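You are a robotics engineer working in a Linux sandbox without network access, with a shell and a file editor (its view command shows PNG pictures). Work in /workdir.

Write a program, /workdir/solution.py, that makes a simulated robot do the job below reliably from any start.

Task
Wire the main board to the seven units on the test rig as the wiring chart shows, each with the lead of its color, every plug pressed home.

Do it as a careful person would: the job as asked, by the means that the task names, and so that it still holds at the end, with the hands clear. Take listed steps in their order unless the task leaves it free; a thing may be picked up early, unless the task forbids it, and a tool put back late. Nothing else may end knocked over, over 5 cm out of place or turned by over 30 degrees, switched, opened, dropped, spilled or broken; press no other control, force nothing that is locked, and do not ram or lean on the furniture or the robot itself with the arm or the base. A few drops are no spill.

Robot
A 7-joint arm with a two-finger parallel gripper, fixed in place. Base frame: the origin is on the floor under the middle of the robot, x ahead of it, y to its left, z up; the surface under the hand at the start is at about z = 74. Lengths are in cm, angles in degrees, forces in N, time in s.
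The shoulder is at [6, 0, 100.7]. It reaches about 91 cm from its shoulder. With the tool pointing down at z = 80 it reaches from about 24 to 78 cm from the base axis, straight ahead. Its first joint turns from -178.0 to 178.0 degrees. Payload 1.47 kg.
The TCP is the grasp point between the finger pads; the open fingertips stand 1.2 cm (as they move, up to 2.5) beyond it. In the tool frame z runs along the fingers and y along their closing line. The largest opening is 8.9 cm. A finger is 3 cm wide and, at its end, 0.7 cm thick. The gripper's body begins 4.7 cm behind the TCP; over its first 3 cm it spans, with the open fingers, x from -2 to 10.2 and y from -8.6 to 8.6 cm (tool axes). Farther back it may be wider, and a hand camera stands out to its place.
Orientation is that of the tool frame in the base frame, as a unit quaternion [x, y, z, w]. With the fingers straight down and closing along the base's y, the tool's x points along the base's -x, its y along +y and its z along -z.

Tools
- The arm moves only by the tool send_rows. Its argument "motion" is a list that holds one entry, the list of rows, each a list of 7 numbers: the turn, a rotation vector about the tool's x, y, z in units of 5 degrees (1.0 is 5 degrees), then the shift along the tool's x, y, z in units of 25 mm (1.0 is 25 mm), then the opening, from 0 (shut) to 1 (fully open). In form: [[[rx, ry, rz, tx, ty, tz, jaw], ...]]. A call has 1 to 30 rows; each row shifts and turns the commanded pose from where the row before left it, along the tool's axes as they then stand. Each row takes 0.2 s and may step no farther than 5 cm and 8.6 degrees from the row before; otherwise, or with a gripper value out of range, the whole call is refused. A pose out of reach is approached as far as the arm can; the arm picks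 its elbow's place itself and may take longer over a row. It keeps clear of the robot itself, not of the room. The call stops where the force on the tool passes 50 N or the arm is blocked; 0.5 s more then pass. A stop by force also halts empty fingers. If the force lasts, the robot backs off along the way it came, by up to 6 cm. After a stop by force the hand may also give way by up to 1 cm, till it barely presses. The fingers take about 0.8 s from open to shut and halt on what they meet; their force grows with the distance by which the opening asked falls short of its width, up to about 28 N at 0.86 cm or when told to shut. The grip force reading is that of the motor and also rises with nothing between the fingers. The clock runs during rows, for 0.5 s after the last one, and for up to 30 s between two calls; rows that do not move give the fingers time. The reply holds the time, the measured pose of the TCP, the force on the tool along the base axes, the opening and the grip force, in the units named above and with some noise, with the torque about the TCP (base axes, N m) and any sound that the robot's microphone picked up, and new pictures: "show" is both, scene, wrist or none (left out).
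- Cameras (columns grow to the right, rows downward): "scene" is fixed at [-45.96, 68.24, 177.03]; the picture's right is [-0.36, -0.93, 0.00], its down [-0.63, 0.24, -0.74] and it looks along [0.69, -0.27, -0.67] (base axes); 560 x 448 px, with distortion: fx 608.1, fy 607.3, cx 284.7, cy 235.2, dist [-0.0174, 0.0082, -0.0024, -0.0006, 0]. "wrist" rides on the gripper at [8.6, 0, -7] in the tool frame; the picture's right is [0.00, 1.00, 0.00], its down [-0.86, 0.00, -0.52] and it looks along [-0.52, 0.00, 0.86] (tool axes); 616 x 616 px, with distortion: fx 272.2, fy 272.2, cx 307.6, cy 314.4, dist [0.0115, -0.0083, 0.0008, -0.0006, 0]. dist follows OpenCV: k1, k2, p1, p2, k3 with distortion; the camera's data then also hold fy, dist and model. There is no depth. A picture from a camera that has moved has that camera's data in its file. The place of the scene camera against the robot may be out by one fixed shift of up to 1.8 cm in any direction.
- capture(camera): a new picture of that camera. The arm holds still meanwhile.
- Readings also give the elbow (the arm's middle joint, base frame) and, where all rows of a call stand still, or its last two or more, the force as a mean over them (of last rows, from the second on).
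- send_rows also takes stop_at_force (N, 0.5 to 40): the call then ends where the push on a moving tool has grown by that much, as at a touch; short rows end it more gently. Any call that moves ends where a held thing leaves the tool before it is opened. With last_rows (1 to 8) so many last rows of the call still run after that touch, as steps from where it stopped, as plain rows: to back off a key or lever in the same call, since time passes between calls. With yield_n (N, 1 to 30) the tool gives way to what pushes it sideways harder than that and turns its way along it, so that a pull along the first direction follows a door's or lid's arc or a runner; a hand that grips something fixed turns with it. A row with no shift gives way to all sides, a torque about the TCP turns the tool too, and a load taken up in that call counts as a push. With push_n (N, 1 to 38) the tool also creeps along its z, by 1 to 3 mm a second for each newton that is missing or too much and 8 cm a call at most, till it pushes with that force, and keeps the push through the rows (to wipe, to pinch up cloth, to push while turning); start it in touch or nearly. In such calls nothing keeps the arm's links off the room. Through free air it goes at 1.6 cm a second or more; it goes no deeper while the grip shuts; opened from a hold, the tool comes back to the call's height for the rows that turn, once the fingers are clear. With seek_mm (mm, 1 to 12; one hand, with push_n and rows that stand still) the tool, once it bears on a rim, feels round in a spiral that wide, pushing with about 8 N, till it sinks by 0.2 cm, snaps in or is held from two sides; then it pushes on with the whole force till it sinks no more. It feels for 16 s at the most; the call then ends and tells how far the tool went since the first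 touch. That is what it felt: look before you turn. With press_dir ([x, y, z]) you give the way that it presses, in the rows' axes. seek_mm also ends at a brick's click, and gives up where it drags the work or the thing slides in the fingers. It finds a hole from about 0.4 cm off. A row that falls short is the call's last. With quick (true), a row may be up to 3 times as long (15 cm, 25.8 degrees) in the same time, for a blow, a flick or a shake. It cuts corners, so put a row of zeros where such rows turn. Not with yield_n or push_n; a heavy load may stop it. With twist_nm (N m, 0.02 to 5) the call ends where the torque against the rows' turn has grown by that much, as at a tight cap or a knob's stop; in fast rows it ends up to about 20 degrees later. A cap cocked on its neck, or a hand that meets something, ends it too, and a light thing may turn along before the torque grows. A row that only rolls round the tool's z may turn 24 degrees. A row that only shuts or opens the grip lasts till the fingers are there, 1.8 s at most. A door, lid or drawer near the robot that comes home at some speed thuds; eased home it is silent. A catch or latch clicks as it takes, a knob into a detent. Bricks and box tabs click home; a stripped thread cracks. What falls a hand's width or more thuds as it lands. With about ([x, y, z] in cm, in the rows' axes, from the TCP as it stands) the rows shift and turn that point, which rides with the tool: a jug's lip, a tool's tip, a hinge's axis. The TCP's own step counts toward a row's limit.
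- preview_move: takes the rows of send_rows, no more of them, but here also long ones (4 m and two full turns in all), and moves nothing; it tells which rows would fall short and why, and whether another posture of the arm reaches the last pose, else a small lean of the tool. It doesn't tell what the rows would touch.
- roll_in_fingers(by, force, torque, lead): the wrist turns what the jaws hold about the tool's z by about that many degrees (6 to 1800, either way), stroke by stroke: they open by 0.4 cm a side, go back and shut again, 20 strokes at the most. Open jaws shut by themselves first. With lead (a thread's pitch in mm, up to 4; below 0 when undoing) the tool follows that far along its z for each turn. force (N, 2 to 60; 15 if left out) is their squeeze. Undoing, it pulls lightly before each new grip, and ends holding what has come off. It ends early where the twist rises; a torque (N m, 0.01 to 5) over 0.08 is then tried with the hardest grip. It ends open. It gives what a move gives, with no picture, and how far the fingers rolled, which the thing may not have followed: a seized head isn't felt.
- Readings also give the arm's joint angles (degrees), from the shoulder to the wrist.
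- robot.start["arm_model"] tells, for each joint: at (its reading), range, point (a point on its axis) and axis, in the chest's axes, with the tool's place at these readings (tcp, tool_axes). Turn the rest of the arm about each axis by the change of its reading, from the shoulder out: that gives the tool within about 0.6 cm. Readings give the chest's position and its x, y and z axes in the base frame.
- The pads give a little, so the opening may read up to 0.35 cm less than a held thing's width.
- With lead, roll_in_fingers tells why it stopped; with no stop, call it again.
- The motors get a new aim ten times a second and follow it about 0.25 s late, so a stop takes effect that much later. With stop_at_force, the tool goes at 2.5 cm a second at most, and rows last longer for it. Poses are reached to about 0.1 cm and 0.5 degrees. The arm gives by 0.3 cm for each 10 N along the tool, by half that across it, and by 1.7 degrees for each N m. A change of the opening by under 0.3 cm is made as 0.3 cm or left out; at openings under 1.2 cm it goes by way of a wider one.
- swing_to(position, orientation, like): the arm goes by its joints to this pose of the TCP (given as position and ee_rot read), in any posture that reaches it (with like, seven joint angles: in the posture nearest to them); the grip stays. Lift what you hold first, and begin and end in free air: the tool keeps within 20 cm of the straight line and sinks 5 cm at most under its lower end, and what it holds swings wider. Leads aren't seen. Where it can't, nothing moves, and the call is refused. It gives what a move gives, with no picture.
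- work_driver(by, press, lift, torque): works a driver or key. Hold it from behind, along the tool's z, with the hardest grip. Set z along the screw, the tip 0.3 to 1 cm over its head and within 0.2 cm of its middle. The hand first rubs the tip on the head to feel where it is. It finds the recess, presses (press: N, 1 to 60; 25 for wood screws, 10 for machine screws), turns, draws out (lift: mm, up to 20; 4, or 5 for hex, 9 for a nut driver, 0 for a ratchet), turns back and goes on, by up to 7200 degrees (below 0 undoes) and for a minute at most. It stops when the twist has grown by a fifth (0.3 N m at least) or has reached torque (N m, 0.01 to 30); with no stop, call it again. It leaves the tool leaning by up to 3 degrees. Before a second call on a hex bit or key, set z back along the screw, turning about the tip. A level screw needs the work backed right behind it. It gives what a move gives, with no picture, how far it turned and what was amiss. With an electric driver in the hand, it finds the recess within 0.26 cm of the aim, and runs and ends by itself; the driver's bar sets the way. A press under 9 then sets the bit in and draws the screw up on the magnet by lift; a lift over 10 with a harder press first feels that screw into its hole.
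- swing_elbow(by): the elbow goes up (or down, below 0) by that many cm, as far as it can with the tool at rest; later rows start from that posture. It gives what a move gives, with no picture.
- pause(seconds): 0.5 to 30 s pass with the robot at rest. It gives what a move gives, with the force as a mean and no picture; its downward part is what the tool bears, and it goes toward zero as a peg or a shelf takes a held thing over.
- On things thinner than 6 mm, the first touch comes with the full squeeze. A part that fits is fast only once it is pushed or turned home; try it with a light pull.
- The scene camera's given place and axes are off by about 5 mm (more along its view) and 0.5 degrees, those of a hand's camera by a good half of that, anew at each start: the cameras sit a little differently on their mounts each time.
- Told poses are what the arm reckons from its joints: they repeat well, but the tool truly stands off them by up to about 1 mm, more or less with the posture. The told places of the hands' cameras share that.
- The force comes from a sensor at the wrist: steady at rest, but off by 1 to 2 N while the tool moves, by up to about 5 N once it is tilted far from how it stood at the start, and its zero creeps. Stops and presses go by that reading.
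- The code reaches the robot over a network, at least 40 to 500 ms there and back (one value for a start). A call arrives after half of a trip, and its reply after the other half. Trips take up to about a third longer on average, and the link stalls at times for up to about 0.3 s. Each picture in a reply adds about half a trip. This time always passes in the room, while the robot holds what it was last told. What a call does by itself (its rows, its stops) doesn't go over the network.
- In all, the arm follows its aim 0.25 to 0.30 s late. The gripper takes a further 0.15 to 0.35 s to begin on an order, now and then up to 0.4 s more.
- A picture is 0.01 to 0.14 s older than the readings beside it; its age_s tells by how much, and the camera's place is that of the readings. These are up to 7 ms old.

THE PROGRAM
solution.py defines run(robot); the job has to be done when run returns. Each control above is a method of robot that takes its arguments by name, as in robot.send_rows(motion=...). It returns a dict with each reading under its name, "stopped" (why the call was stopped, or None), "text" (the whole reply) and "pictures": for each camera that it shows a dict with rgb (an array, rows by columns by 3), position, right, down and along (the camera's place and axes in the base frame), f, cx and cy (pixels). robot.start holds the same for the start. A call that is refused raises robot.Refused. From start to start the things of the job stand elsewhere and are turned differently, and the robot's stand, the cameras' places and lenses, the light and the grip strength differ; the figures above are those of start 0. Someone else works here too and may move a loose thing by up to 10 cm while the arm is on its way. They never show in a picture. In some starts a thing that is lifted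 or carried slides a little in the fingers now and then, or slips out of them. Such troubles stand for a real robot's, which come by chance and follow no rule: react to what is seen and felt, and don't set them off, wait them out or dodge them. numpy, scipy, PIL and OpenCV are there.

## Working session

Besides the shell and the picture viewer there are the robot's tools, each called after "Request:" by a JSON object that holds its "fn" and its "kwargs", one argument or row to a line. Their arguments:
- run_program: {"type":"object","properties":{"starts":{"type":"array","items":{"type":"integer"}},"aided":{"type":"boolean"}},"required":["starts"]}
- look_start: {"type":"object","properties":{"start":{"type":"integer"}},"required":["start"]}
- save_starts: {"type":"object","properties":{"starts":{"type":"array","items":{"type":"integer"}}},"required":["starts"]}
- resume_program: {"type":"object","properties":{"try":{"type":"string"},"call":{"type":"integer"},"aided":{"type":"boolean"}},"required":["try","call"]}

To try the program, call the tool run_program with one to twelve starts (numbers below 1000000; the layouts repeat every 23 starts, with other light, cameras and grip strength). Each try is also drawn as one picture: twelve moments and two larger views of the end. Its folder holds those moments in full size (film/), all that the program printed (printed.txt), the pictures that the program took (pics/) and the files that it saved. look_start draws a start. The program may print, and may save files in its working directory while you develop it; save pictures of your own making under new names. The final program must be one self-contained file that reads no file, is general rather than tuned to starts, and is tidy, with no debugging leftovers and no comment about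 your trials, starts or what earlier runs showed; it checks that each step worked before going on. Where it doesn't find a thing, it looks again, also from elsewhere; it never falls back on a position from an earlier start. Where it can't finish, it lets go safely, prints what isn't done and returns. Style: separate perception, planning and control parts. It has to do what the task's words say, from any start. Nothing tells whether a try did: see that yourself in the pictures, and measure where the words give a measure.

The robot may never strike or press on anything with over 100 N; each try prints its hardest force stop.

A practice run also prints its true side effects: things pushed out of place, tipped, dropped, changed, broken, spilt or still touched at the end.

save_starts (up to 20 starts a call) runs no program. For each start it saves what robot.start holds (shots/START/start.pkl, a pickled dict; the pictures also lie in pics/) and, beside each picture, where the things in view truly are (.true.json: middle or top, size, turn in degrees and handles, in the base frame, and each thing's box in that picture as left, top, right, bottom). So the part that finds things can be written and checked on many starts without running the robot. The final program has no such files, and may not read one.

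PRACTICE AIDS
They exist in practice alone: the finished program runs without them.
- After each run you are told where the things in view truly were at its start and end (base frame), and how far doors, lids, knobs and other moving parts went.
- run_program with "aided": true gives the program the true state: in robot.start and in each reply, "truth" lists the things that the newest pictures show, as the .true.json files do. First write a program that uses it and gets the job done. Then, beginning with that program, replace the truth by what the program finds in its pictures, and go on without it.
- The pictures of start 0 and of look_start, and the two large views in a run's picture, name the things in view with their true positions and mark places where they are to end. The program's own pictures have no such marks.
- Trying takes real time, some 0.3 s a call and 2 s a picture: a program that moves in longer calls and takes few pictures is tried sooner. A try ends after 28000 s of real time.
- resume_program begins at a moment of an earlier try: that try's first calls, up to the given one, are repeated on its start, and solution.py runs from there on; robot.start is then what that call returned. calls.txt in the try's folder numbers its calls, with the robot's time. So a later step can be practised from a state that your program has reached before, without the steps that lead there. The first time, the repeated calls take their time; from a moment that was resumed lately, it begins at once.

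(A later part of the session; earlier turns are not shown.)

```bash
cd /workdir && cat tmp/fake.py; cat tmp/dev.py; cat src/c_kin.py
```

```text
import sys,glob,pickle,json,time
for _f in sorted(glob.glob('/workdir/src/[a-e]*.py')): exec(open(_f).read())
np.set_printoptions(precision=1,suppress=True,linewidth=220)
W=[('blue',0,0,1),('red',0,1,0),('purple',1,2,4),('yellow',0,3,3),('white',1,4,2),('green',1,5,6),('orange',0,6,5)]
LEADS=[Lead(c,FLAT_BODY if f else ROUND_BODY,j,7+u) for c,f,j,u in W]
class Fake:
    class Refused(Exception): pass
    def __init__(s,st): s.start=st; s.k=Kinematics(st); s.q=np.array(st['joint angles']); s.t=0; s.w=8.9; s.nsw=0; s.maxq4=0
    def pose(s): p,R=s.k.forward(s.q[None])[:2]; return Pose(p[0],R[0])
    def rep(s):
        P=s.pose(); return {'position':P.p,'ee_rot':Rotation.from_matrix(P.R).as_quat(),'joint angles':s.q,'ft_force':np.zeros(3),'width':s.w,'stopped':None,'heard':'snap','text':''}
    def pause(s,seconds): s.t+=seconds; return s.rep()
    def preview_move(s,motion): return {'text':''}
    def send_rows(s,motion,**k):
        P=s.pose()
        for r in motion[0]:
            P=P@Pose(np.array(r[3:6])*2.5,from_rotvec(np.radians(np.array(r[:3])*5))); s.q=s.k.inverse(P,s.q[None],4)[0][0]; s.t+=.2
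        s.t+=.8; s.w=max(r[6]*8.9,s.grip); return s.rep()
    def swing_to(s,position,orientation,like):
        s.t+=1.3+np.abs(s.q-like).max()/55; s.q=np.array(like); s.nsw+=1; s.maxq4=max(s.maxq4,like[3]); return s.rep()
def layout(k,rng):
    st=pickle.load(open(f'/workdir/shots/{k}/start.pkl','rb')); v=View(st['pictures']['scene']); rig,_=locate_board(v); ch,sc=locate_chart(v,rig)
    t=json.load(open(glob.glob(f'/workdir/shots/{k}/pics/*scene*.true.json')[0])); t=t if isinstance(t,list) else t.get('things',t)
    loose={}
    for l in LEADS:
        P=[np.array(x['centre']) for x in t if x['name']==l.colour+' plug']
        if len(P)<2:
            u=-rng.uniform(28,48); v0=rng.uniform(-17,2); P=[rig.out([u,v0,.7]),rig.out([u+rng.normal(0,3),v0+28.4,.7])]
        loose[l.colour]=[Pose(a,plug_axes(heading(a-b)+rng.normal(0,6))) for a,b in (P,P[::-1])]
    return st,rig,ch,loose
def survey(s,*a):
    s.rig=T[1]; furnish(s.room,s.rig); put_chart(s.room,T[2],3.0)
    s.view([0, 3, 3.7], 24, tilt=-12); s.view([0, 22, 13], 36, tilt=-35); [s.view([0, 3, 3.7], 22, side, 25) for side in (0, -90)]
    put_chart(s.room,T[2],.3); s.leads=LEADS
    for c,P in T[3].items(): s.records[c].plugs=[Sighting(p,False) for p in P]
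def scan(s,spot):
    s.view([*spot,0],39,tilt=-18)
    for c,P in T[3].items(): s.records[c].plugs=[Sighting(p,False) for p in P]
def inspect(s,lead,place,side,reach):
    way=s.arm.reach_any(stereo_ways(place,side)); s.arm.move(way[1:])
    if lead.board in s.seated:
        place=s.rig.out(np.r_[s.rig.into(place)[:2],1])
        r=rng; pitch=r.uniform(0,30); P=Pose(place+[r.normal(0,1.5),r.normal(0,1.5),0],plug_axes(heading(place-s.seated[lead.board].p)+r.normal(0,20),pitch,r.uniform(0,180) if pitch>12 else 90*r.integers(2)))
        return P.moved(-UP*hover(lead,P))
    P=min(T[3][lead.colour],key=lambda p:np.linalg.norm(p.p-place)); return P.moved(-UP*hover(lead,P))
Bench.survey,Bench.scan,Bench.inspect=survey,scan,inspect
_shut,_carry=Hand.confirm,Hand.carry
def shut(s,lead,grip,t): f.grip=s.arm.width=grip.width; s.lead=lead; _shut(s,lead,grip,t)
def carry(s,ways):
    e=_carry(s,ways); l=s.lead; grip=s.grip
    if e.p[2]<77: T[3][l.colour]=[e.moved([0,0,-.15]),e.at([0,0,-28]).turned([1,0,0],180).moved([0,0,-.15])]
    out.append(f"{l.colour[:3]}{'B' if l.board in s.bench.seated else 'A' if e.p[2]>77 else 'R'}:{np.degrees(np.arctan2(grip.hold.R[2,2],-grip.hold.R[0,2])):.0f}/{wrap(attitude(s.bench.rig.inverse()@e)[0]):.0f}"); return e
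Hand.confirm,Hand.carry=shut,carry
follow_plug=lambda v,l,p,w:p
Bench.look=lambda s:None
spot_mouths=lambda *a:[]
presence=lambda *a:1
_ts=Hand.take_seated
def ts(s,lead,k,w): _ts(s,lead,k,w); g=s.grip; out.append(f"P{k}:{np.degrees(np.arctan2(g.hold.R[2,2],-g.hold.R[0,2])):.0f}/{wrap(attitude(s.bench.rig.inverse()@g.plug)[0]):.0f}")
Hand.take_seated=ts
_lg=Bench.view
def lg(s,t,d,*a,**k):
    _lg(s,t,d,*a,**k)
    if 'rolls' in k : c=s.rig.inverse()@s.arm.pose; out.append(f"{c.out(CAMERA).round().astype(int)}")
Bench.view=lg
if __name__=='__main__':
  for k in map(int,sys.argv[1:]):
    rng=np.random.default_rng(k); T=layout(k%23,rng); f=Fake(T[0]); f.grip=0; j=Job(f); t=time.time(); out=[]
    try: j.work()
    except Setback as e: print('!!',e)
    print(k,'seated',len(j.bench.seated),f'sim {f.t:.0f} real {time.time()-t:.0f} swings {f.nsw} q4 {f.maxq4:.0f}',' '.join(out),flush=True)


# ---- practice instrumentation (never part of the final file)
import pickle as _pk, time as _time
np.set_printoptions(precision=2,suppress=True,linewidth=220)
_S=dict(t=0,truth=[],job=None,n=0,call=0,press=None)
def _ypr(R):
    z=R[:,2]; y=heading(z); p=-np.degrees(np.arcsin(z[2])); r=heading((plug_axes(y,p).T@R)[:,0]); return np.array([y,p,r]).round(0)
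def _pl(P):
    r=_S['job'].bench.rig; P=r.inverse()@P; return f'{P.p.round(1)} {_ypr(P.R)}'
def _log(*a):
    s=f"[{_S['call']} {_S['t']:.0f}s] "+' '.join(str(x) for x in a)
    open('log.txt','a').write(s+'\n')
def _truth(colour,P):
    c=[t for t in _S['truth'] if t['name']==colour+' plug']
    if not c: return ''
    t=min(c,key=lambda t:np.linalg.norm(t['centre']-P.p)); y=_ypr(P.R)
    return f"| err {P.into(t['centre'])} dpitch {90-t['tilt']-y[1]:.0f}"
_CAP=2400
class _Over(BaseException): pass
class _Rob:
    def __init__(s,r): s.r=r; s.start=r.start; s.Refused=r.Refused
    def __getattr__(s,n):
        def f(**k):
            if n=='preview_move':
                rep=s.r.preview_move(**k)
                if 'short' in rep['text']: _log('  preview',rep['text'][:150])
                return rep
            _S['call']+=1
            if _S['t']>_CAP: raise _Over()
            try: rep=getattr(s.r,n)(**k)
            except s.r.Refused as e:
                _log('REFUSED',n,str(e)[:150],np.round(k.get('like',[]))); _S['call']-=1; raise
            _S['t']=rep.get('time',_S['t']); _S['last']=rep
            if rep.get('truth') is not None and rep.get('pictures'): _S['truth']=rep['truth']
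            if n=='capture':
                _S['n']+=1; p=dict(rep['pictures'][k['camera']]); p['rgb']=cv2.imencode('.png',p['rgb'])[1]
                j=_S['job']; b=j.bench; _pk.dump(dict(pic=p,truth=rep.get('truth'),mount=b.mount and tuple(b.mount),rig=b.rig and tuple(b.rig),tool=tuple(j.arm.pose),
                    seated={k:tuple(v) for k,v in b.seated.items()},grip=j.hand.grip and (tuple(j.hand.grip.hold),j.hand.grip.width)),open(f"v{_S['call']:03d}.pkl",'wb'))
            elif n=='swing_to':
                off=np.abs(np.array(rep['joint angles'])-k['like']).max().round()
                if off>12 or rep.get('stopped'): _log('  swing',np.round(k['like']),'off',off,rep.get('stopped'))
            if _S['press'] is not None and 'mean force' in rep: _S['press'].append((rep['position'][2],rep['mean force'][2],(rep.get('heard') or '')+('r%+.0f'%(5*k['motion'][0][0][1]) if abs(k['motion'][0][0][1])>.01 else '')))
            elif 'out of reach' in rep['text']: _log('  SHORT',rep['text'].split('out of reach')[1][30:170])
            elif (rep.get('stopped') and 'stop_at_force' not in k) or rep.get('heard'):
                _log('  >',(rep.get('stopped') or '')[:110],'heard',rep.get('heard'),'F',rep.get('ft_force'),'w',rep.get('width'))
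            return rep
        return f
def _wrap(cls,name,pre=None,post=None):
    g=getattr(cls,name)
    def f(self,*a,**k):
        if pre: pre(self,*a,**k)
        try: r=g(self,*a,**k)
        except Setback as e:
            if _S['press']: _log('   press',' '.join(f'{z-_S["press"][0][0]:.2f}/{f-_S["press"][0][1]:.0f}{h}' for z,f,h in _S['press'][1:-1])); _S['press']=None; _S['job'].bench.look()
            _S['press']=None
            if not getattr(e,'_l',0): e._l=1; _log('SETBACK',name,str(e)[:200],'w',_S['job'].arm.width,'q',_S['job'].arm.q.round())
            raise
        if post: post(self,r,*a,**k)
        return r
    setattr(cls,name,f)
def _gr(g): return f'lean {np.degrees(np.arctan2(g.hold.R[2,2],-g.hold.R[0,2])):.0f} w {g.width:.1f} open {g.opening:.1f} tipx {g.hold.out([-1.5,0,FINGER_REACH])[0]:.2f}'
def _inhand(self):
    if 'truth' in _S['last'] or _LOOK: self.bench.look(); return _truth(_S['lead'].colour,self.arm.pose@self.grip.hold.inverse())
    return ''
_LOOK=True
def _pressed(s,r,tip,aim,*a,**k):
    P=_S['press']; _S['press']=None; z0=aim[2]-(s.pose.R@tip)[2]; _log('   press',' '.join(f'{z-z0:.2f}/{f-P[0][1]:.0f}{h}' for z,f,h in P[1:-1]))
    if not any('snap' in h for _,_,h in P) and (r>0.3 or _S.get('miss',0)<_S['call']-60): _S['miss']=_S['call']; _S['job'].bench.look()
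_wrap(Bench,'survey',post=lambda s,r,*a:_log('rig',s.rig.p,round(heading(s.rig.R[:,0]),1),'mount',s.mount.p,np.degrees(rotvec(s.mount.R)),'grip',_S['last'].get('gripper_force'),''.join(f'{l.colour[0]}{l.unit-7}{"f" if l.body is FLAT_BODY else ""} ' for l in s.leads)))
_wrap(Bench,'scan',post=lambda s,r,spot:_log('scan',spot,' '.join(l.colour+':'+''.join('(%.0f,%.0f%s)'%(*s.rig.into(p.pose.p)[:2],'c'*int(p.crowded)) for p in s.records[l.colour].plugs)+(f'b{s.records[l.colour].buried:.1f}' if s.records[l.colour].buried>.05 else '') for l in s.loose() if any(np.linalg.norm(s.rig.into(p.pose.p)[:2]-spot)<30 for p in s.records[l.colour].plugs))))
_wrap(Bench,'inspect',post=lambda s,r,lead,*a:_log('  inspect',lead.colour,*((_pl(r),f'h {hover(lead,r):.1f}',_truth(lead.colour,r)) if r else ('NONE',s.rig.into(a[0]).round()))))
_wrap(Bench,'search'); _wrap(Bench,'check',pre=lambda s:_S.update(fits=[]),post=lambda s,r:_log('check',' '.join(_S['fits']),'| out',[k for k in range(14) if k not in s.seated]))
_fs=presence
def presence(views,lead,k,seat,mouths):
    q=_fs(views,lead,k,seat,mouths)
    t=[t for t in _S['truth'] if t['name']==lead.colour+' plug' and np.linalg.norm(t['centre']-seat.p)<1.5]
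    _S['fits'].append(f"{lead.colour[:2]}{'JU'[k//7]} {q:.1f}"+(f"({t[0]['centre'][2]-74-SOCKETS[k,2]-1.2+1e-6:.1f})" if t else '')); return q
_wrap(Hand,'take',post=lambda s,r,*a:r or _log('  no grip'))
_wrap(Hand,'take_seated',post=lambda s,r,lead,k,w:_log('  took seated',lead.colour,k,_gr(s.grip),'side',round(attitude(s.bench.rig.inverse()@s.grip.plug)[0]),'width',s.arm.width))
_wrap(Arm,'feel',post=lambda s,r,g,st,f:r and (f>5 or f==3.5) and _log('  FELT' if f>5 else '  HOOK',_S['job'].bench.rig.into(s.pose.p).round(1),(s.pose.p-g.p),_S['job'].bench.rig.R.T@_S['last']['ft_force']))
_wrap(Arm,'clasp',pre=lambda s,w:_S.update(p0=s.pose),post=lambda s,r,w:_log('  clasp moved',_S['p0'].into(s.pose.p),np.degrees(rotvec(_S['p0'].R.T@s.pose.R)).round(1),_S['last']['ft_force']))
_wrap(Hand,'grasp',post=lambda s,r,lead,g:_log('  grasped',_gr(s.grip),'width',s.arm.width,'N',_S['last'].get('gripper_force'),_truth(lead.colour,s.grip.plug)))
_wrap(Hand,'carry',post=lambda s,r,w:_log('  carried side',round(attitude(s.bench.rig.inverse()@r)[0]),'w',s.arm.width,_inhand(s)))
_wrap(Arm,'press',pre=lambda *a,**k:_S.update(press=[]),post=_pressed)
_wrap(Hand,'peck',pre=lambda s,*a:s.bench.look(),post=lambda s,r,seat,t:_log('  HOME' if r else '  IN','off',seat.into((s.arm.pose@s.grip.hold.inverse()).out([0,0,2.1]))-[0,0,2.1]))
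for _n in ('connect_board','connect_other_end','start_over','lay_down'): _wrap(Job,_n,pre=lambda s,lead,*a,_n=_n:(_S.update(lead=lead),_log('==',_n,lead.colour)))
def run(robot):
    job=Job(_Rob(robot)); _S['job']=job; t=_time.process_time()
    try: job.work()
    except _Over: print('time cap')
    finally:
        _log('end',sorted(job.bench.seated),'sounds',job.arm.sounds,'cpu',round(_time.process_time()-t)); print('seated',len(job.bench.seated),'time',_S['t'])

# ---------------------------------------------------------------- planning: the arm

# Spheres that cover wrist, gripper body and camera, in the tool frame: x, y, z, radius.
HAND = np.array([[0, 0, -25, 4.2], [0, 0, -20, 4.0], [0, 0, -15, 4.0], [0, 2.3, -10.5, 3.2], [0, -2.3, -10.5, 3.2],
                 [0, 3.4, -6.3, 2.2], [0, -3.4, -6.3, 2.2], [0, 0, -6.5, 2.2], [9.0, 0, -7.8, 2.2], [6.0, 0, -10.0, 1.2]])
# Spheres that cover one finger; y counts outward from its pad.
FINGER = np.array([[x, 0.35, z, 0.35] for x in (-1.2, -0.4, 0.4, 1.2) for z in (2.15, 1.3, 0.4)] +
                  [[x, y, z, r] for x in (-0.8, 0.8) for y, z, r in ((0.7, -0.8, 0.7), (1.0, -2.2, 0.9), (2.0, -3.8, 1.3))])
FINGER_REACH, FINGER_WIDTH = 2.45, 3.0
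SHOULDER = np.array([6.0, 0.0, 100.7])
MAST = np.array([-8.0, 21.5])       # where a post rises from the robot's stand


class Kinematics:
    """The arm's model; every method works on a batch of postures (degrees)."""

    def __init__(self, start):
        model = start["arm_model"]
        chest = Pose(np.array(start["chest position"], float), np.array(start["chest axes"], float).T)
        self.zero = np.array(model["at"], float)
        self.low, self.high = np.array(model["range"], float).T
        self.points = chest.out(model["point"])
        self.axes = unit(np.array(model["axis"], float) @ chest.R.T)
        self.cross = np.array([np.cross(np.eye(3), axis) for axis in self.axes])
        self.tool = Pose(chest.out(model["tcp"]),
                         from_rotvec(rotvec(chest.R @ np.array(model["tool_axes"], float).T)))

    def forward(self, q):
        """Tool positions and rotations, and each joint's point and axis."""
        count = len(q)
        angles = np.radians(q - self.zero)[:, :, None, None]
        joints = np.eye(3) + np.sin(angles) * self.cross + (1 - np.cos(angles)) * (self.cross @ self.cross)
        R, shift = np.tile(np.eye(3), (count, 1, 1)), np.zeros((count, 3))
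        points, directions = np.empty((count, 7, 3)), np.empty((count, 7, 3))
        for i in range(7):
            points[:, i], directions[:, i] = R @ self.points[i] + shift, R @ self.axes[i]
            R = R @ joints[:, i]
            shift = points[:, i] - R @ self.points[i]
        return R @ self.tool.p + shift, R @ self.tool.R, points, directions

    def inverse(self, pose, q, rounds):
        """Least joint motion from q to the pose, as the arm itself resolves it; also the miss in cm."""
        for remaining in range(rounds, -1, -1):
            p, R, points, directions = self.forward(q)
            error = np.hstack([(pose.p - p) / 30, rotvec(pose.R @ R.transpose(0, 2, 1))])
            if not remaining:
                return q, 30 * np.linalg.norm(error, axis=1)
            Jt = np.concatenate([np.cross(directions, p[:, None] - points) / 30, directions], axis=2)
            step = (Jt @ np.linalg.solve(Jt.transpose(0, 2, 1) @ Jt + 1e-3 * np.eye(6), error[..., None]))[..., 0]
            step *= np.minimum(1, 0.4 / (np.abs(step).max(axis=1, keepdims=True) + 1e-9))
            q = np.clip(q + np.degrees(step), self.low, self.high)

    def postures(self, pose, near):
        """A spread of distinct postures that reach the pose."""
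        bearing = heading(pose.p - self.points[0])
        seeds = [near] + [[wrap(bearing - swivel * side), side * (20 + 0.5 * abs(swivel)), swivel * side, 100,
                           roll, pitch, spin]
                          for swivel in (-60, -30, 0, 30, 60) for side in (1, -1)
                          for roll, pitch in ((0, 70), (80, 70), (-80, 70), (150, 30), (-150, 30))
                          for spin in (-110, 0, 110)]
        q, miss = self.inverse(pose, np.array(seeds, float), 22)
        kept = []
        for posture in q[miss < 0.05]:
            if all(np.abs(posture - other).max() > 12 for other in kept):
                kept.append(posture)
        return np.array(kept).reshape(-1, 7)

    def spheres(self, q):
        """Centres and radii of spheres that cover elbow, forearm, wrist and hand."""
        p, R, points, a = self.forward(q)
        elbow, wrist = points[:, 3], points[:, 5]
        links = [(elbow, 5.5), (elbow - 6 * a[:, 3], 5.5), (wrist - 25 * a[:, 4], 5.0),
                 (wrist - 25 * a[:, 4] - 6 * a[:, 3], 5.0), (wrist - 17 * a[:, 4], 4.8),
                 (wrist - 9 * a[:, 4] - 3 * a[:, 5], 4.5), (wrist + a[:, 5], 4.0), (wrist - 4.5 * a[:, 5], 4.2)]
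        hand = p[:, None] + HAND[:, :3] @ R.transpose(0, 2, 1)
        return (np.concatenate([np.stack([c for c, _ in links], axis=1), hand], axis=1),
                np.r_[[r for _, r in links], HAND[:, 3]])

    def self_clearance(self, centres, radii):
        """The gap between the arm's outer parts and its own column, stand and upper arm."""
        shoulder, outer, size = self.points[0], centres[:, 6:], radii[6:]
        nearest = shoulder + UP * np.clip(outer[..., 2:] - shoulder[2], -100, 0)
        column = np.linalg.norm(outer - nearest, axis=2) - size - 9.0
        limb = centres[:, :1] - shoulder
        share = np.clip(((outer - shoulder) * limb).sum(2) / (limb ** 2).sum(2), 0, 1)
        upper = np.linalg.norm(outer - shoulder - share[..., None] * limb, axis=2) - size - 7.5
        hand = np.linalg.norm(centres[:, 11:, None] - centres[:, None, 2:6], axis=3) - radii[11:, None] - radii[2:6]
        mast = np.linalg.norm(centres[..., :2] - MAST, axis=2) - radii - 4.5
        return np.minimum.reduce([np.minimum(column, upper).min(axis=1), mast.min(axis=1), hand.min(axis=(1, 2)) + 1.0])


class Room:
    """What the arm must keep off: the bench top and a set of boxes."""

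    def __init__(self, boxes=()):
        self.boxes = dict(boxes)

    def put(self, name, frame, low, high):
        low, high = np.array(low, float), np.array(high, float)
        self.boxes[name] = (Pose(frame.out((low + high) / 2), frame.R), (high - low) / 2)

    def box_gap(self, points):
        gap = np.full(points.shape[:-1], np.inf)
        for frame, half in self.boxes.values():
            beyond = np.abs(frame.into(points)) - half
            gap = np.minimum(gap, np.linalg.norm(np.maximum(beyond, 0), axis=-1) + np.minimum(beyond.max(axis=-1), 0))
        return gap

    def gap(self, points):
        return np.minimum(points[..., 2] - BENCH_Z, self.box_gap(points))

    def hand_gap(self, tool, opening=None):
        """The clearance of the hand at this pose; with an opening, that of its fingers too."""
        spheres = HAND + [0, 0, 0, 0.2]
        if opening is not None:
            finger = FINGER + [0, opening / 2, 0, 0]
            spheres = np.vstack([spheres, finger, finger * [1, -1, 1, 1]])
        return float((self.gap(tool.out(spheres[:, :3])) - spheres[:, 3]).min())

    def plugs(self):
        """The room with only the seated plugs in it, which go by their sockets' numbers."""
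        return Room({name: box for name, box in self.boxes.items() if name in range(len(SOCKETS))})


class Planner:
    """Chooses postures in which a tool path stays reachable and clear, and ways to get into them."""

    def __init__(self, kinematics, room):
        self.kinematics, self.room = kinematics, room
        self.arches = Room()    # where connected cords stand; only a hand that plugs in may go there
        self.random = np.random.default_rng(0)

    def margin(self, q):
        """The smallest reserve of each posture, in cm or what counts as much; below 0 is unsafe."""
        model = self.kinematics
        centres, radii = model.spheres(q)
        gaps = self.room.gap(centres) - radii
        hand = gaps[:, -len(HAND):].min(axis=1)
        limits = np.minimum(q - model.low, model.high - q).min(axis=1)
        return np.minimum.reduce([gaps[:, :-len(HAND)].min(axis=1) - 2.0, np.where(hand < 0, hand - 2, np.inf),
                                  model.self_clearance(centres, radii) - 2.0, (limits - 2) / 3, (q[:, 3] - 25) / 4])

    def follow(self, q, start, waypoints):
        """The margins when the tool goes along the waypoints from each of the postures q."""
        worst, q = np.full(len(q), np.inf), q.copy()
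        for pose in subdivide(start, waypoints, 4.0, 10.0):
            live = worst >= -2
            if not live.any():
                break
            before = q[live]
            q[live], miss = self.kinematics.inverse(pose, before, 3)
            jump = np.abs(q[live] - before).max(axis=1)
            worst[live] = np.minimum.reduce([worst[live], self.margin(q[live]), np.where(miss > 0.3, -9, np.inf),
                                             (50 - jump) / 5])
        return worst

    def spares_cords(self, start, waypoints):
        """Whether the hand keeps off the cords' arches on its way, as far as the way's ends allow."""
        gaps = [self.arches.hand_gap(pose, 3.0) for pose in [start] + subdivide(start, waypoints, 4.0, 15.0)]
        return min(gaps) > min(1.0, gaps[0], gaps[-1]) - 0.5

    def starts(self, now, waypoints, reserve):
        """Postures at the first waypoint from which the rest can be followed, the best first."""
        q = self.kinematics.postures(waypoints[0], now)
        if not len(q):
            return q
        margins = np.minimum(self.margin(q), self.follow(q, waypoints[0], waypoints[1:]))
        elbow = self.kinematics.forward(q)[2][:, 3, 2] - self.kinematics.points[0, 2]
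        worth = np.minimum(margins, 3.0) + np.minimum(elbow, 20) / 12 - np.abs(q - now).max(axis=1) / 100
        return q[[index for index in np.argsort(-worth) if margins[index] >= reserve]]

    def swing_margin(self, starts, goals):
        """The margins of straight joint moves, which must stay high and near the straight line."""
        shares = np.linspace(0, 1, 15)[:, None, None]
        q = (starts + shares * (goals - starts)).reshape(-1, 7)
        tips = self.kinematics.forward(q)[0].reshape(len(shares), -1, 3)
        astray = np.linalg.norm(tips - tips[0] - shares * (tips[-1] - tips[0]), axis=2)
        sunk = np.minimum(tips[0, :, 2], tips[-1, :, 2]) - tips[..., 2]
        centres, radii = self.kinematics.spheres(q)
        low = (np.minimum(self.room.gap(centres) - 4, self.arches.gap(centres) - 1) - radii).min(axis=1)
        margins = np.array([np.minimum(self.margin(q), low).reshape(len(shares), -1),
                            self.room.gap(tips) - 8, self.arches.gap(tips) - 4, 16 - astray, 3.5 - sunk])
        return (margins[:, 1:] - np.minimum(margins[:, :1], 0) * (1.5 - 1.5 * shares[1:, 0])).min(axis=(0, 1))

    def swings(self, now, goal):
        """Postures to swing through in order to reach the goal; empty if no safe way is found."""
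        if self.swing_margin(now[None], goal[None])[0] >= 0:
            return [goal]
        for stops, spread in ((1, 15), (1, 35), (2, 20), (2, 40)):
            shares = np.linspace(0, 1, stops + 2)[:, None, None]
            chains = now + shares * (goal - now) + np.zeros((1, 300, 7))
            chains[1:-1] += self.random.normal(0, spread, (1, 300, 7)) + self.random.normal(0, 8, (stops, 300, 7))
            safe = np.minimum.reduce([self.swing_margin(a, b) for a, b in zip(chains, chains[1:])]) >= 0
            safe &= (chains[1:-1, :, 3] < 145).all(axis=0)
            if safe.any():
                lengths = np.abs(np.diff(chains, axis=0)).max(axis=2).sum(axis=0)
                return list(chains[1:, np.argmin(np.where(safe, lengths, np.inf))])
        return []
```

```bash
cd /workdir && cat src/b4_plug.py; sleep 100; cat tmp/new_c.txt; cat tmp/base_b.txt
```

```text
# ---------------------------------------------------------------- perception: plugs and leads

# A plug's frame: origin in the middle of its body, z toward its pin, y across its wider faces.
ROUND_BODY, FLAT_BODY = np.array([0.7, 0.7, 1.2]), np.array([0.6, 0.9, 1.2])
PIN_LENGTH, BOOT_LENGTH = 0.9, 0.9
# The motions that a fit may use, as shifts along and turns about the plug's own axes.
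ANY_WAY = np.eye(6)
IN_SOCKET = np.array([[0, 0, 1, 0, 0, 0], [0, 1.5, 0, 1, 0, 0], [-1.5, 0, 0, 0, 1, 0], [0, 0, 0, 0, 0, 1]])

Lead = namedtuple("Lead", "colour body board unit")


def likeness(view, colour):
    """How much each pixel looks like a lead's plastic, from 0 to 1."""
    hue, saturation, value = np.moveaxis(view.hsv, 2, 0)
    if colour != "white":
        low, high, least, drift, fade = HUES[colour]
        if colour == "green":       # its shaded faces have the hue of the main board
            high = high + 20 * view.plain
        return (ramp(abs(wrap(hue - (low + high) / 2 - drift * ramp(value, 0.6, 1.0))) - (high - low) / 2, 3, -3)
                * ramp(saturation - least + fade * ramp(value, 0.3, 0.75), -0.1, 0.1) * ramp(value, 0.04, 0.08))
    bench = hue_mask(view.hsv, 185, 220, 0.1).astype(np.float32) + 1e-6
    around = cv2.blur(np.dstack([saturation * bench, value * bench, bench]), (61, 61))
    tint, shine = around[..., 0] / around[..., 2], around[..., 1] / around[..., 2]
    bluish = abs(wrap(hue - 205)) < 70
    return (ramp(saturation / np.where(bluish, np.clip(tint, 0.12, 0.4), 0.4), 0.65, 0.35)
            * ramp(value / (shine + 1e-3), 0.3, 0.5)).astype(np.float32)


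def darkness(view):
    """How much each pixel looks like a plug's black boot, from 0 to 1."""
    value = view.hsv[..., 2]
    around = cv2.morphologyEx(value, cv2.MORPH_CLOSE, np.ones((31, 31), np.uint8))
    return ramp(value / np.clip(around, 0.1, 0.6), 0.55, 0.2)


def coverage(rgb, alike, pitch):
    """The share of each pixel that a plug covers, from the mix of its colour with the bench's."""
    inner = cv2.erode(np.uint8(alike > 0.8), disc(round(0.2 / pitch))) > 0
    if min(inner.sum(), (alike < 0.2).sum()) < 3:
        return alike
    colours = [np.median(rgb[inner], axis=0), np.median(rgb[alike < 0.2], axis=0)]
    own, bench = np.moveaxis(np.maximum(rgb @ np.linalg.pinv(colours), 0), 2, 0)
    share = np.maximum(own / (own + bench + 0.03), own / np.maximum(cv2.dilate(own, disc(round(0.2 / pitch))), 0.4))
    return ramp(share, 0.25, 0.75) * cv2.dilate(alike, disc(round(0.45 / pitch)))


def ray_gap(origins, rays, half):
    """By how much each ray passes outside a box round the origin; below 0 where it goes through."""
    a, b = [1, 2, 0], [2, 0, 1]
    first, second = rays[a], rays[b]
    gaps = abs(origins[a] * second - origins[b] * first) - half[a, None] * abs(second) - half[b, None] * abs(first)
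    return (gaps / np.sqrt(first ** 2 + second ** 2 + 1e-9)).max(axis=0)


class Outline:
    """The pictures round one place, against which a plug's pose is scored and fitted."""

    def __init__(self, views, lead, centre, pitch):
        self.lead, self.pitch = lead, pitch
        steps = np.arange(-2.9, 2.91, pitch)
        parts = []
        for view in views:
            points = grid(Pose(centre, axes(centre - view.camera.p, view.camera.R[:, 0])), steps, steps)
            blur = 0.5 * pitch * view.scale(centre)
            layers, rgb = (view.sample(cv2.GaussianBlur(image, (0, 0), blur), points)
                           for image in (view.layers(lead.colour), np.float32(view.rgb) / 255))
            if pitch < 0.1 and lead.colour != "white":
                layers[..., 0] += layers[..., 3] * (coverage(rgb, layers[..., 0].copy(), pitch) - layers[..., 0])
            rays = unit(points.reshape(-1, 3) - view.camera.p)
            soft = np.hypot(0.7 * pitch, 0.8 / view.scale(centre))
            parts.append(np.column_stack([layers.reshape(-1, 4), rays, np.tile(np.r_[view.camera.p, soft], (len(rays), 1))]))
        table = np.vstack(parts)
        table = table[table[:, 2] > 0.99].T.astype(np.float32)
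        self.colour, self.dark, _, self.plain = table[:4]
        self.rays, self.origins, self.soft = table[4:7], table[7:10], table[10]

    def draw(self, pose):
        """Where a plug in this pose shows its colour, its boot and its pin, and each ray's gap to its body."""
        R, body = pose.R.T.astype(np.float32), self.lead.body
        origins, rays = R @ (self.origins - pose.p[:, None].astype(np.float32)), R @ self.rays

        def cover(along, half, rounding):
            gap = ray_gap(origins - np.float32([[0], [0], [along]]), rays, np.float32(half) - rounding) - rounding
            return 0.5 - 0.5 * np.tanh(gap / (1.2 * self.soft)), gap

        shell, gap = cover(0, body, 0.25)
        boot = cover(-body[2] - BOOT_LENGTH / 2, [0.33, 0.33, BOOT_LENGTH / 2], 0.25)[0]
        pin = cover(body[2] + PIN_LENGTH / 2, [*np.where(body[:2] > 0.8, 0.6, 0.2), PIN_LENGTH / 2], 0.12)[0]
        cord = cover(-body[2] - BOOT_LENGTH - 0.5, [0.2, 0.2, 0.6], 0.15)[0]
        boot = boot * (1 - np.where(origins[2] > -body[2], shell, cord * (origins[2] < -body[2] - BOOT_LENGTH)))
        pin = pin * (1 - shell * (origins[2] < body[2]))
        return np.maximum(shell * (1 - pin), cord) * (1 - boot), boot, pin, gap

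    def misses(self, pose):
        """Colour missing inside the body, colour beyond it before the bare bench, and light on the boot."""
        shell, boot, pin, _ = self.draw(pose)
        excused = np.maximum(1 - self.plain, pin) if self.lead.colour == "white" else 0.7 * (1 - self.plain)
        colour = (shell - self.colour) * np.where(shell < self.colour, 1 - excused, 1)
        return self.pitch * np.r_[colour, 0.7 * np.maximum(boot - self.dark, 0)]

    def cost(self, pose):
        return float((self.misses(pose) ** 2).sum())

    def fit(self, pose, freedom, rounds, height=None):
        """The best pose near this one; with `height`, its lowest point stays that far over the bench."""
        def nudged(step):
            moved = pose @ Pose(step[:3], from_rotvec(step[3:]))
            return moved if height is None else moved.moved(UP * (height - hover(self.lead, moved)))

        for _ in range(rounds):
            misses = self.misses(nudged(np.zeros(6)))
            slopes = np.array([self.misses(nudged(0.02 * step)) - misses for step in freedom]) / 0.02
            pose = nudged(-np.linalg.solve(slopes @ slopes.T + 0.02 * np.eye(len(freedom)), slopes @ misses) @ freedom)
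        return pose

    def quality(self, pose):
        """Near 1 where the colour fills the outline and ends at it, and the boot is dark."""
        shell, boot, _, gap = self.draw(pose)
        inside, ring = (shell > 0.8) & (gap < 0), ((gap > 0.15) & (gap < 0.5)) * (0.1 + self.plain)
        if inside.sum() * self.pitch ** 2 < 1.0:
            return 0.0
        pale = ((boot > 0.6) * (1 - self.dark)).sum() / ((boot > 0.6).sum() + 0.1 / self.pitch ** 2)
        return float(self.colour[inside].mean() - (self.colour * ring).sum() / (ring.sum() + 1e-3) - 0.3 * pale)


def hover(lead, plug):
    """How high a plug's lowest point is over the bench."""
    slopes = abs(plug.R[2])
    body, tip = slopes @ lead.body, -plug.R[2, 2] * (lead.body[2] + PIN_LENGTH) + 0.15
    return plug.p[2] - max(body, tip) - BENCH_Z


def plug_axes(yaw, pitch=0.0, roll=0.0):
    """A plug that points along a heading, dipped by `pitch`; without roll its x is up."""
    return axes(level(yaw), UP) @ turn([0, 1, 0], -pitch) @ turn(UP, roll)


def dip_of(plug):
    return float(-np.degrees(np.arcsin(np.clip(plug.R[2, 2], -1, 1))))


def sliding(plug, tipping=False):
    """A plug's motions over the bench: two level shifts, a turn about the vertical and maybe a change of its dip."""
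    turns = [UP, level(heading(plug.R[:, 2]) + 90)][:1 + tipping] @ plug.R
    return np.block([[plug.R[:2], np.zeros((2, 3))], [np.zeros_like(turns), turns]])


def fit_lying(view, lead, centre):
    """The pose of a plug that lies flat near a place, and its quality."""
    rough = Outline([view], lead, centre, 0.2)
    guesses = sorted((Pose(centre, plug_axes(yaw)) for yaw in range(0, 360, 20)), key=rough.cost)
    best = min((rough.fit(guess, sliding(guess), 5) for guess in guesses[:2]), key=rough.cost)
    fine = Outline([view], lead, best.p, 0.09)
    pose = fine.fit(best, sliding(best), 5)
    return pose, fine.quality(pose)


def settled(outline, plug):
    """A plug on the bench mostly lies level across, and often along too: the plainest pose that fits about as well."""
    dip, options = dip_of(plug), [(plug, 0.45)]
    for roll, tipping in itertools.product((0, 90), (False, True)):
        if (outline.lead.body is FLAT_BODY and abs(dip) < 45) if tipping else -12 < dip < 6:
            guess = Pose(plug.p, plug_axes(heading(plug.R[:, 2]), tipping * dip, roll))
            options.append((outline.fit(guess, sliding(guess, tipping), 5, 0.0), 0.15 * tipping))
    return min(options, key=lambda option: outline.cost(option[0]) + option[1])[0]


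def fit_standing(views, lead, centre):
    """The pose of a plug in whatever attitude near a place, and its quality."""
    rough = Outline(views, lead, centre, 0.2)
    guesses = sorted((Pose(centre, plug_axes(*angles))
                      for angles in itertools.product(range(0, 360, 20), (0, 30, 60), (0, 45, 90, 135))), key=rough.cost)
    pose = min((rough.fit(guess, ANY_WAY, 5) for guess in guesses[:10]), key=lambda fit: rough.cost(fit) + max(fit.R[2, 2], 0))
    fine = Outline(views, lead, pose.p, 0.09)
    pose = fine.fit(pose, ANY_WAY, 4)
    height = 0.0 if hover(lead, pose) < 0.35 else None
    pose = min((fine.fit(pose.turned(UP, roll), ANY_WAY, 6, height) for roll in (0, 45, 90, 135)), key=fine.cost)
    if height is not None:
        pose = settled(fine, pose)
    return pose, fine.quality(pose)


def follow_plug(view, lead, plug, width):
    """A known plug's pose after a small shift over the bench; None if it no longer shows there.

    `width` is the size of its body along the pose's y."""
    lead = lead._replace(body=np.array([lead.body[:2].sum() - width / 2, width / 2, lead.body[2]]))
    pose = plug
    for pitch in (0.25, 0.09):
        outline = Outline([view], lead, pose.p, pitch)
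        pose = outline.fit(pose, sliding(pose), 5, hover(lead, plug))
    return pose if outline.quality(pose) > 0.45 and np.linalg.norm(pose.p - plug.p) < 1.5 else None


def presence(views, lead, socket, seat, mouths):
    """How clearly a plug shows in its socket; well below 0 where it doesn't, or the socket's bare mouth does.

    A white plug stands out poorly from the board's white sockets."""
    rough, fine = (Outline(views, lead, seat.p, pitch) for pitch in (0.2, 0.1))
    pose = fine.fit(min((rough.fit(seat.turned(UP, roll), IN_SOCKET, 3)
                         for roll in ((0,) if lead.body is FLAT_BODY else (0, 30, 60))), key=rough.cost), IN_SOCKET, 5)
    return fine.quality(pose) + 0.3 * (lead.colour == "white" and socket < COUNT) - mouths.count((socket, lead.body is FLAT_BODY))


def blobs(view, lead, z):
    """The pixels at which something of the lead's colour and of a plug's size shows, about at height z."""
    shown, dark = np.moveaxis(np.uint8(view.layers(lead.colour)[..., :2] > [0.5, 0.2]), 2, 0)
    boots = dark & cv2.morphologyEx(shown, cv2.MORPH_CLOSE, disc(6)) & (view.plain > 0.5)
    depth = cv2.distanceTransform(shown | boots, cv2.DIST_L2, 5)
    peaks = (depth >= cv2.dilate(depth, disc(5))) & (depth > 1.9)
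    if not peaks.any():
        return []
    pixels = np.argwhere(peaks)[:, ::-1]
    scales = view.scale(view.on_level(pixels, z))
    radii = depth[peaks] / scales
    found = []
    for index in np.argsort(-radii):
        pixel, scale = pixels[index], scales[index]
        if 0.42 < radii[index] < 1.7 and all(np.linalg.norm(pixel - other) > 1.8 * scale for other in found):
            near = np.argwhere(depth > 0.6 * radii[index] * scale)[:, ::-1]
            found.append(near[np.linalg.norm(near - pixel, axis=1) < 1.5 * scale].mean(axis=0))
    return found


def crossing(first, first_ray, second, second_ray):
    """The point at which two rays come nearest, and how far apart they are there."""
    depths = np.linalg.lstsq(np.column_stack([first_ray, -second_ray]), second - first, rcond=None)[0]
    a, b = first + depths[0] * first_ray, second + depths[1] * second_ray
    return (a + b) / 2, float(np.linalg.norm(a - b))


def lying_plugs(view, lead, allowed):
    """The lead's plugs that one view shows on the bench, the clearest first."""
    found = []
    for pixel in blobs(view, lead, BENCH_Z + 0.7):
        place = view.on_level([pixel], BENCH_Z + lead.body[0])[0]
        if allowed(place, view):
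            found.append(fit_lying(view, lead, place))
    return distinct(found, 0.6)


def standing_plugs(views, lead, allowed):
    """The lead's plugs in whatever attitude, from two views, the clearest first.

    Parts of the rig can look much like a plug, so one that lies there has to show more clearly."""
    rays = [[view.rays([pixel])[0] for pixel in blobs(view, lead, BENCH_Z + 1.2)] for view in views]
    found = []
    for first, second in itertools.product(*rays):
        place, miss = crossing(views[0].camera.p, first, views[1].camera.p, second)
        if miss < 0.8 and -0.3 < place[2] - BENCH_Z < 10 and all(allowed(place, view) for view in views):
            found.append(fit_standing(views, lead, place))
    return distinct([(pose, quality - 0.17 * on_rig(views[0].rig, pose.p))
                     for pose, quality in found if allowed(pose.p, views[0])], 0.55)


def distinct(found, least):
    kept = []
    for pose, quality in sorted(found, key=lambda item: -item[1]):
        if quality > least and all(np.linalg.norm(pose.p - other.p) > 1.5 for other in kept):
            kept.append(pose)
    return kept[:2]


def foreign(view, others, points):
    """How much each of these points looks like one of the other leads, leaving aside the grey fringes of things."""
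    shown = [cv2.morphologyEx(view.layers(other.colour)[..., 0], cv2.MORPH_OPEN,
                              np.ones((2, 2) if other.colour == "white" else (1, 1))) for other in others]
    return np.max([view.sample(image, points) for image in shown] + [0 * points[..., 0]], axis=0)


def crowded(view, plug, others):
    """Whether another lead lies where the fingers would come down beside this plug."""
    floor = Pose(np.r_[plug.p[:2], BENCH_Z + 0.3], axes(UP, plug.R[:, 2]))
    return foreign(view, others, grid(floor, np.arange(-1.8, 0.8, 0.1), np.arange(-2.3, 2.31, 0.1))).mean() > 0.025


def buried_length(view, lead, ends, others):
    """For how many cm other leads lie over the cord between these two plugs."""
    pitch = 0.15
    first, last = (end.out([0, 0, -2.2]) * [1, 1, 0] + UP * (BENCH_Z + 0.25) for end in ends)
    points = grid(Pose(first, axes(UP, last - first)), np.arange(0, np.linalg.norm(last - first) + pitch, pitch),
                  np.arange(-60, 61) * pitch)
    own = view.sample(view.layers(lead.colour), points)[..., 0]
    rows = np.arange(len(own))
    bends = 0.05 * (rows[:, None] - rows) ** 2.0
    cost, buried = 0.3 * abs(rows - 60.0), np.zeros(len(rows))
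    for shown, covered in zip(own.T, np.maximum(foreign(view, others, points) - own, 0).T):
        origin = np.argmin(cost + bends, axis=1)
        cost, buried = cost[origin] + bends[rows, origin] + 1 - shown, buried[origin] + covered * pitch
    return float(buried[np.argmin(cost + 0.3 * abs(rows - 60.0))])
17 seated 14 sim 1030 real 26 swings 50 q4 170 whiA:56/0 whiB:55/-180 greA:62/0 greB:54/-90 purA:68/-180 purB:63/-90 yelA:68/-120 yelB:56/-90 redA:68/-180 redB:56/-90 bluA:68/-180 bluB:53/-90 oraA:68/0 oraB:55/-90 [-12  -7  28] [ 0 -7 28] [12 -7 28] [  8 -15  24] [ -8 -18  20]
19 seated 14 sim 1039 real 28 swings 51 q4 169 whiA:62/0 whiB:56/-90 greA:68/0 greB:50/-90 purA:68/-180 purB:56/-90 yelA:68/-120 yelB:58/-90 redA:56/-180 redB:53/-90 bluA:62/-180 bluB:56/-90 oraA:68/0 oraB:60/-90 [-12  -7  28] [ 0 -7 28] [12 -7 28] [  8 -15  24] [ -8 -18  20]
22 seated 14 sim 1037 real 28 swings 50 q4 163 whiA:56/0 whiB:54/-180 greA:68/0 greB:54/-90 purA:68/-180 purB:69/0 yelA:56/-60 yelB:59/-90 redA:68/-180 redB:58/-90 bluA:68/-180 bluB:63/-90 oraA:68/0 oraB:58/-90 [-12  -7  28] [ 0 -7 28] [12 -7 28] [  8 -15  24] [ -8 -18  20]
12 seated 14 sim 1030 real 29 swings 50 q4 172 whiA:68/0 whiB:58/-180 greA:62/0 greB:56/-180 purA:68/-180 purB:66/-180 yelA:50/-60 yelB:59/-90 redA:68/-180 redB:54/-90 bluA:62/-180 bluB:59/-90 oraA:68/0 oraB:62/-90 [-12  -7  28] [ 0 -7 28] [12 -7 28] [  8 -15  24] [ -8 -15  24]
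13 seated 14 sim 1036 real 29 swings 56 q4 162 whiA:68/0 whiB:63/-180 greA:62/0 greB:57/-90 purA:68/-180 purB:53/-90 yelA:62/-120 yelB:47/-90 redA:68/-180 redB:59/-60 bluA:68/-180 bluB:61/-90 oraA:68/0 oraB:47/-90 [-12  -7  28] [ 0 -7 28] [12 -7 28] [  8 -15  24] [ -8 -18  20]
14 seated 14 sim 1037 real 28 swings 51 q4 165 whiA:68/0 whiB:55/-90 greA:68/0 greB:50/-180 purA:68/-180 purB:68/0 yelA:68/-120 yelB:53/-90 redA:68/-180 redB:53/-90 bluA:68/-180 bluB:58/-90 oraA:68/0 oraB:57/-60 [-12  -7  28] [ 0 -7 28] [12 -7 28] [  8 -15  24] [ -8 -18  20]
15 seated 14 sim 1029 real 29 swings 50 q4 157 whiA:62/0 whiB:55/-90 greA:68/0 greB:51/-180 purA:68/-180 purB:53/-90 yelA:62/-120 yelB:53/-90 redA:56/-180 redB:56/-150 bluA:68/-180 bluB:54/-90 oraA:68/0 oraB:53/-60 [-12  -7  28] [ 0 -7 28] [12 -7 28] [  8 -15  24] [ -8 -18  20]
16 seated 14 sim 1013 real 27 swings 49 q4 161 whiA:68/0 whiB:50/-180 greA:68/0 greB:54/-90 purA:68/-180 purB:64/0 yelA:62/-120 yelB:62/-90 redA:68/-180 redB:58/-60 bluA:68/-180 bluB:54/-90 oraA:68/0 oraB:53/-90 [-12  -7  28] [ 0 -7 28] [12 -7 28] [  8 -15  24] [ -8 -18  20]
yellow lead: the arm fell short of its aim
18 seated 14 sim 1055 real 31 swings 56 q4 163 whiA:56/0 whiB:53/-180 greA:62/0 greB:53/-90 purA:68/-180 purB:68/0 yelA:68/-120 yelB:59/-90 redA:68/-180 redB:59/-60 bluA:68/-180 bluB:62/-120 oraA:62/0 oraB:53/-90 [-12  -3  34] [ 0 -7 28] [12 -7 28] [  8 -15  24] [ -8 -18  20]
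20 seated 14 sim 1036 real 27 swings 51 q4 152 whiA:62/0 whiB:55/-90 greA:68/0 greB:57/-180 purA:68/-180 purB:47/-90 yelA:56/-60 yelB:53/-90 redA:68/-180 redB:56/-90 bluA:68/-180 bluB:58/-90 oraA:68/0 oraB:55/-90 [-12  -7  28] [ 0 -7 28] [12 -7 28] [  8 -15  24] [ -8 -18  20]
21 seated 14 sim 1061 real 31 swings 57 q4 157 whiA:62/0 whiB:55/-90 greA:62/0 greB:55/-180 purA:68/-180 purB:60/-90 yelA:62/-120 yelB:54/-90 redA:68/-180 redB:56/-90 bluA:68/-180 bluB:51/-90 oraA:68/0 oraB:20/-117 oraB:57/-90 [-12  -7  28] [ 0 -7 28] [12 -7 28] [  8 -15  24] [ -8 -18  20]
```

```bash
cd /workdir && (python tmp/fake.py 0 1 2 3 4 5 6 7 8 9 10 11 12 13 14 16 18 20 21 > tmp/new_a.txt 2>&1 &) ; ls runs | tail -15; grep -n "red\|check\|SETBACK\|pop" runs/*start15*/log.txt | grep -v scan | cut -c1-330 | head -70
```

```text
024_start55
024_start56
024_start57
025_start12
025_start13
025_start14
025_start15
025_start16
025_start17
025_start18
025_start19
025_start20
025_start21
025_start22
025_start75
58:[330 615s] == connect_board red
59:[334 622s]   inspect red [22.5 21.   0.7] [94. -0.  0.] h 0.0 
63:[373 690s] SETBACK press the plug has given way in the fingers w 1.41 q [-65.  26.  66. 131. -61.  56. -48.]
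65:[384 716s] == connect_board red
67:[390 725s]   inspect red [28.  -0.2  1.1] [ -9.  18. 179.] h 0.0 
72:[426 798s] == connect_other_end red
73:[432 807s]   inspect red [ 4.2 -8.4  0.9] [171.  11.  -1.] h 0.0 
74:[440 822s] SETBACK grasp the red plug is not where it was w 2.19 q [  67.  -64. -111.  115.  -25.   64. -107.]
75:[442 825s] == connect_other_end red
76:[448 833s]   inspect red [  7.3 -10.3   1. ] [-150.   -0.  139.] h 0.0 
80:[474 878s] SETBACK press the arm was stopped: stopped in row 3: the force on the tool passed its limit at 50 N (the readings are from after the stop); the commanded pose is now the measured one w 1.41 q [ -79.   37.   70.  140. -123.   24.  -86.]
81:[475 879s]   >  heard pop F [0.0, 0.7, 1.6] w 1.41
82:[499 924s] check reJ 0.8 puJ 0.6 puU 0.7 yeJ 0.7 yeU 0.2 whJ 0.5 whU 0.4 grJ 0.8 grU 0.8 | out [0, 6, 7, 8, 10, 12]
83:[499 924s] == connect_other_end red
84:[506 940s]   inspect red [ 5.5 -8.5  0.7] [-168.   -0.    0.] h 0.0 
86:[513 955s] SETBACK grasp something is in the way of the red plug w 2.28 q [-100.   56.   59.  106.  -16.   72. -140.]
87:[515 957s] == connect_other_end red
88:[521 966s]   inspect red [ 5.2 -8.   0.7] [-174.   -0.    0.] h 0.0 
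91:[521 966s] == start_over red
93:[533 994s]   took seated red 1 lean 50 w 1.4 open 2.7 tipx -0.46 side 270 width 1.41
94:[533 994s] == lay_down red
95:[534 1001s]   >  heard pop F [1.1, 0.5, 0.6] w 1.41
103:[611 1139s] SETBACK connect_other_end the free yellow plug cannot be taken w 3.0 q [  53.  -37. -123.  128. -131.  -32.   81.]
109:[680 1261s] SETBACK connect_other_end the free yellow plug cannot be taken w 3.0 q [-41.  -7. -15. 170. -46. -37.  14.]
119:[767 1427s]   > stopped in row 18: the held thing left the tool; the commanded pose is now the measured one heard pop, pop, thud F [1.2, 0.4, 0.0] w 0.0
120:[767 1427s] SETBACK carry the arm was stopped: stopped in row 18: the held thing left the tool; the commanded pose is now the measured one w 0.0 q [ -4.  39. -36.  35.   9. 132. 147.]
124:[784 1451s] check puJ 0.7 puU 0.6 whJ 0.6 whU 0.6 grJ 0.5 grU 0.5 | out [0, 1, 3, 5, 6, 7, 8, 10, 12]
129:[819 1506s] SETBACK grasp something is in the way of the green plug w 2.79 q [ -12.   28.  -43.  133.  -82.  -42. -132.]
133:[838 1539s] SETBACK grasp something is in the way of the green plug w 2.79 q [-24.  12.  -9. 137.  81.  20.  73.]
140:[891 1628s] SETBACK grasp something is in the way of the green plug w 2.79 q [  62.  -57. -104.  146.   25.  -10.   85.]
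144:[918 1679s] SETBACK grasp something is in the way of the green plug w 2.79 q [  81.  -25. -115.  142.   36.    1.   99.]
151:[974 1778s] SETBACK grasp something is in the way of the green plug w 2.79 q [-45.  12.  13. 137.  67.  15.  87.]
158:[1045 1907s] SETBACK grasp something is in the way of the green plug w 2.79 q [ -3.  19. -42. 139. 107.  51.  40.]
162:[1062 1940s] SETBACK grasp something is in the way of the green plug w 2.79 q [ -32.   21.  -21.  135.  -84.  -29. -134.]
166:[1079 1974s] SETBACK grasp something is in the way of the green plug w 2.79 q [ 15.  16. -47. 136.  79.  24.  80.]
172:[1134 2067s] SETBACK grasp something is in the way of the green plug w 2.79 q [  62.  -57. -105.  149.   19.  -17.   91.]
175:[1139 2080s] SETBACK take_seated the arm finds no grip on the seated green plug w 2.79 q [ -7. -50. -51. 156.  14.  30. 110.]
179:[1154 2107s] SETBACK grasp something is in the way of the green plug w 2.79 q [  84.  -24. -114.  144.   44.   -5.   98.]
185:[1207 2193s] SETBACK grasp something is in the way of the green plug w 2.79 q [-26.  15. -18. 139. 107.  44.  36.]
189:[1224 2226s] SETBACK grasp something is in the way of the green plug w 2.79 q [ -32.   21.  -21.  133.  -87.  -30. -132.]
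193:[1241 2260s] SETBACK grasp something is in the way of the green plug w 2.79 q [ 26.  22. -61. 137.  94.  32.  67.]
195:[1249 2276s] == connect_board red
196:[1255 2285s]   inspect red [ 12.7 -13.7   0.7] [24. -0. 90.] h 0.0 
201:[1289 2351s] == connect_other_end red
202:[1294 2360s]   inspect red [ -0.5 -11.7   0.7] [138.  -0.   0.] h 0.0 
205:[1318 2401s] end [1, 2, 4, 9, 11, 13] sounds snapsnapsnapsnapsnapsnapsnapsnapsnapsnappoppoppop, pop, thudsnap cpu 281
```

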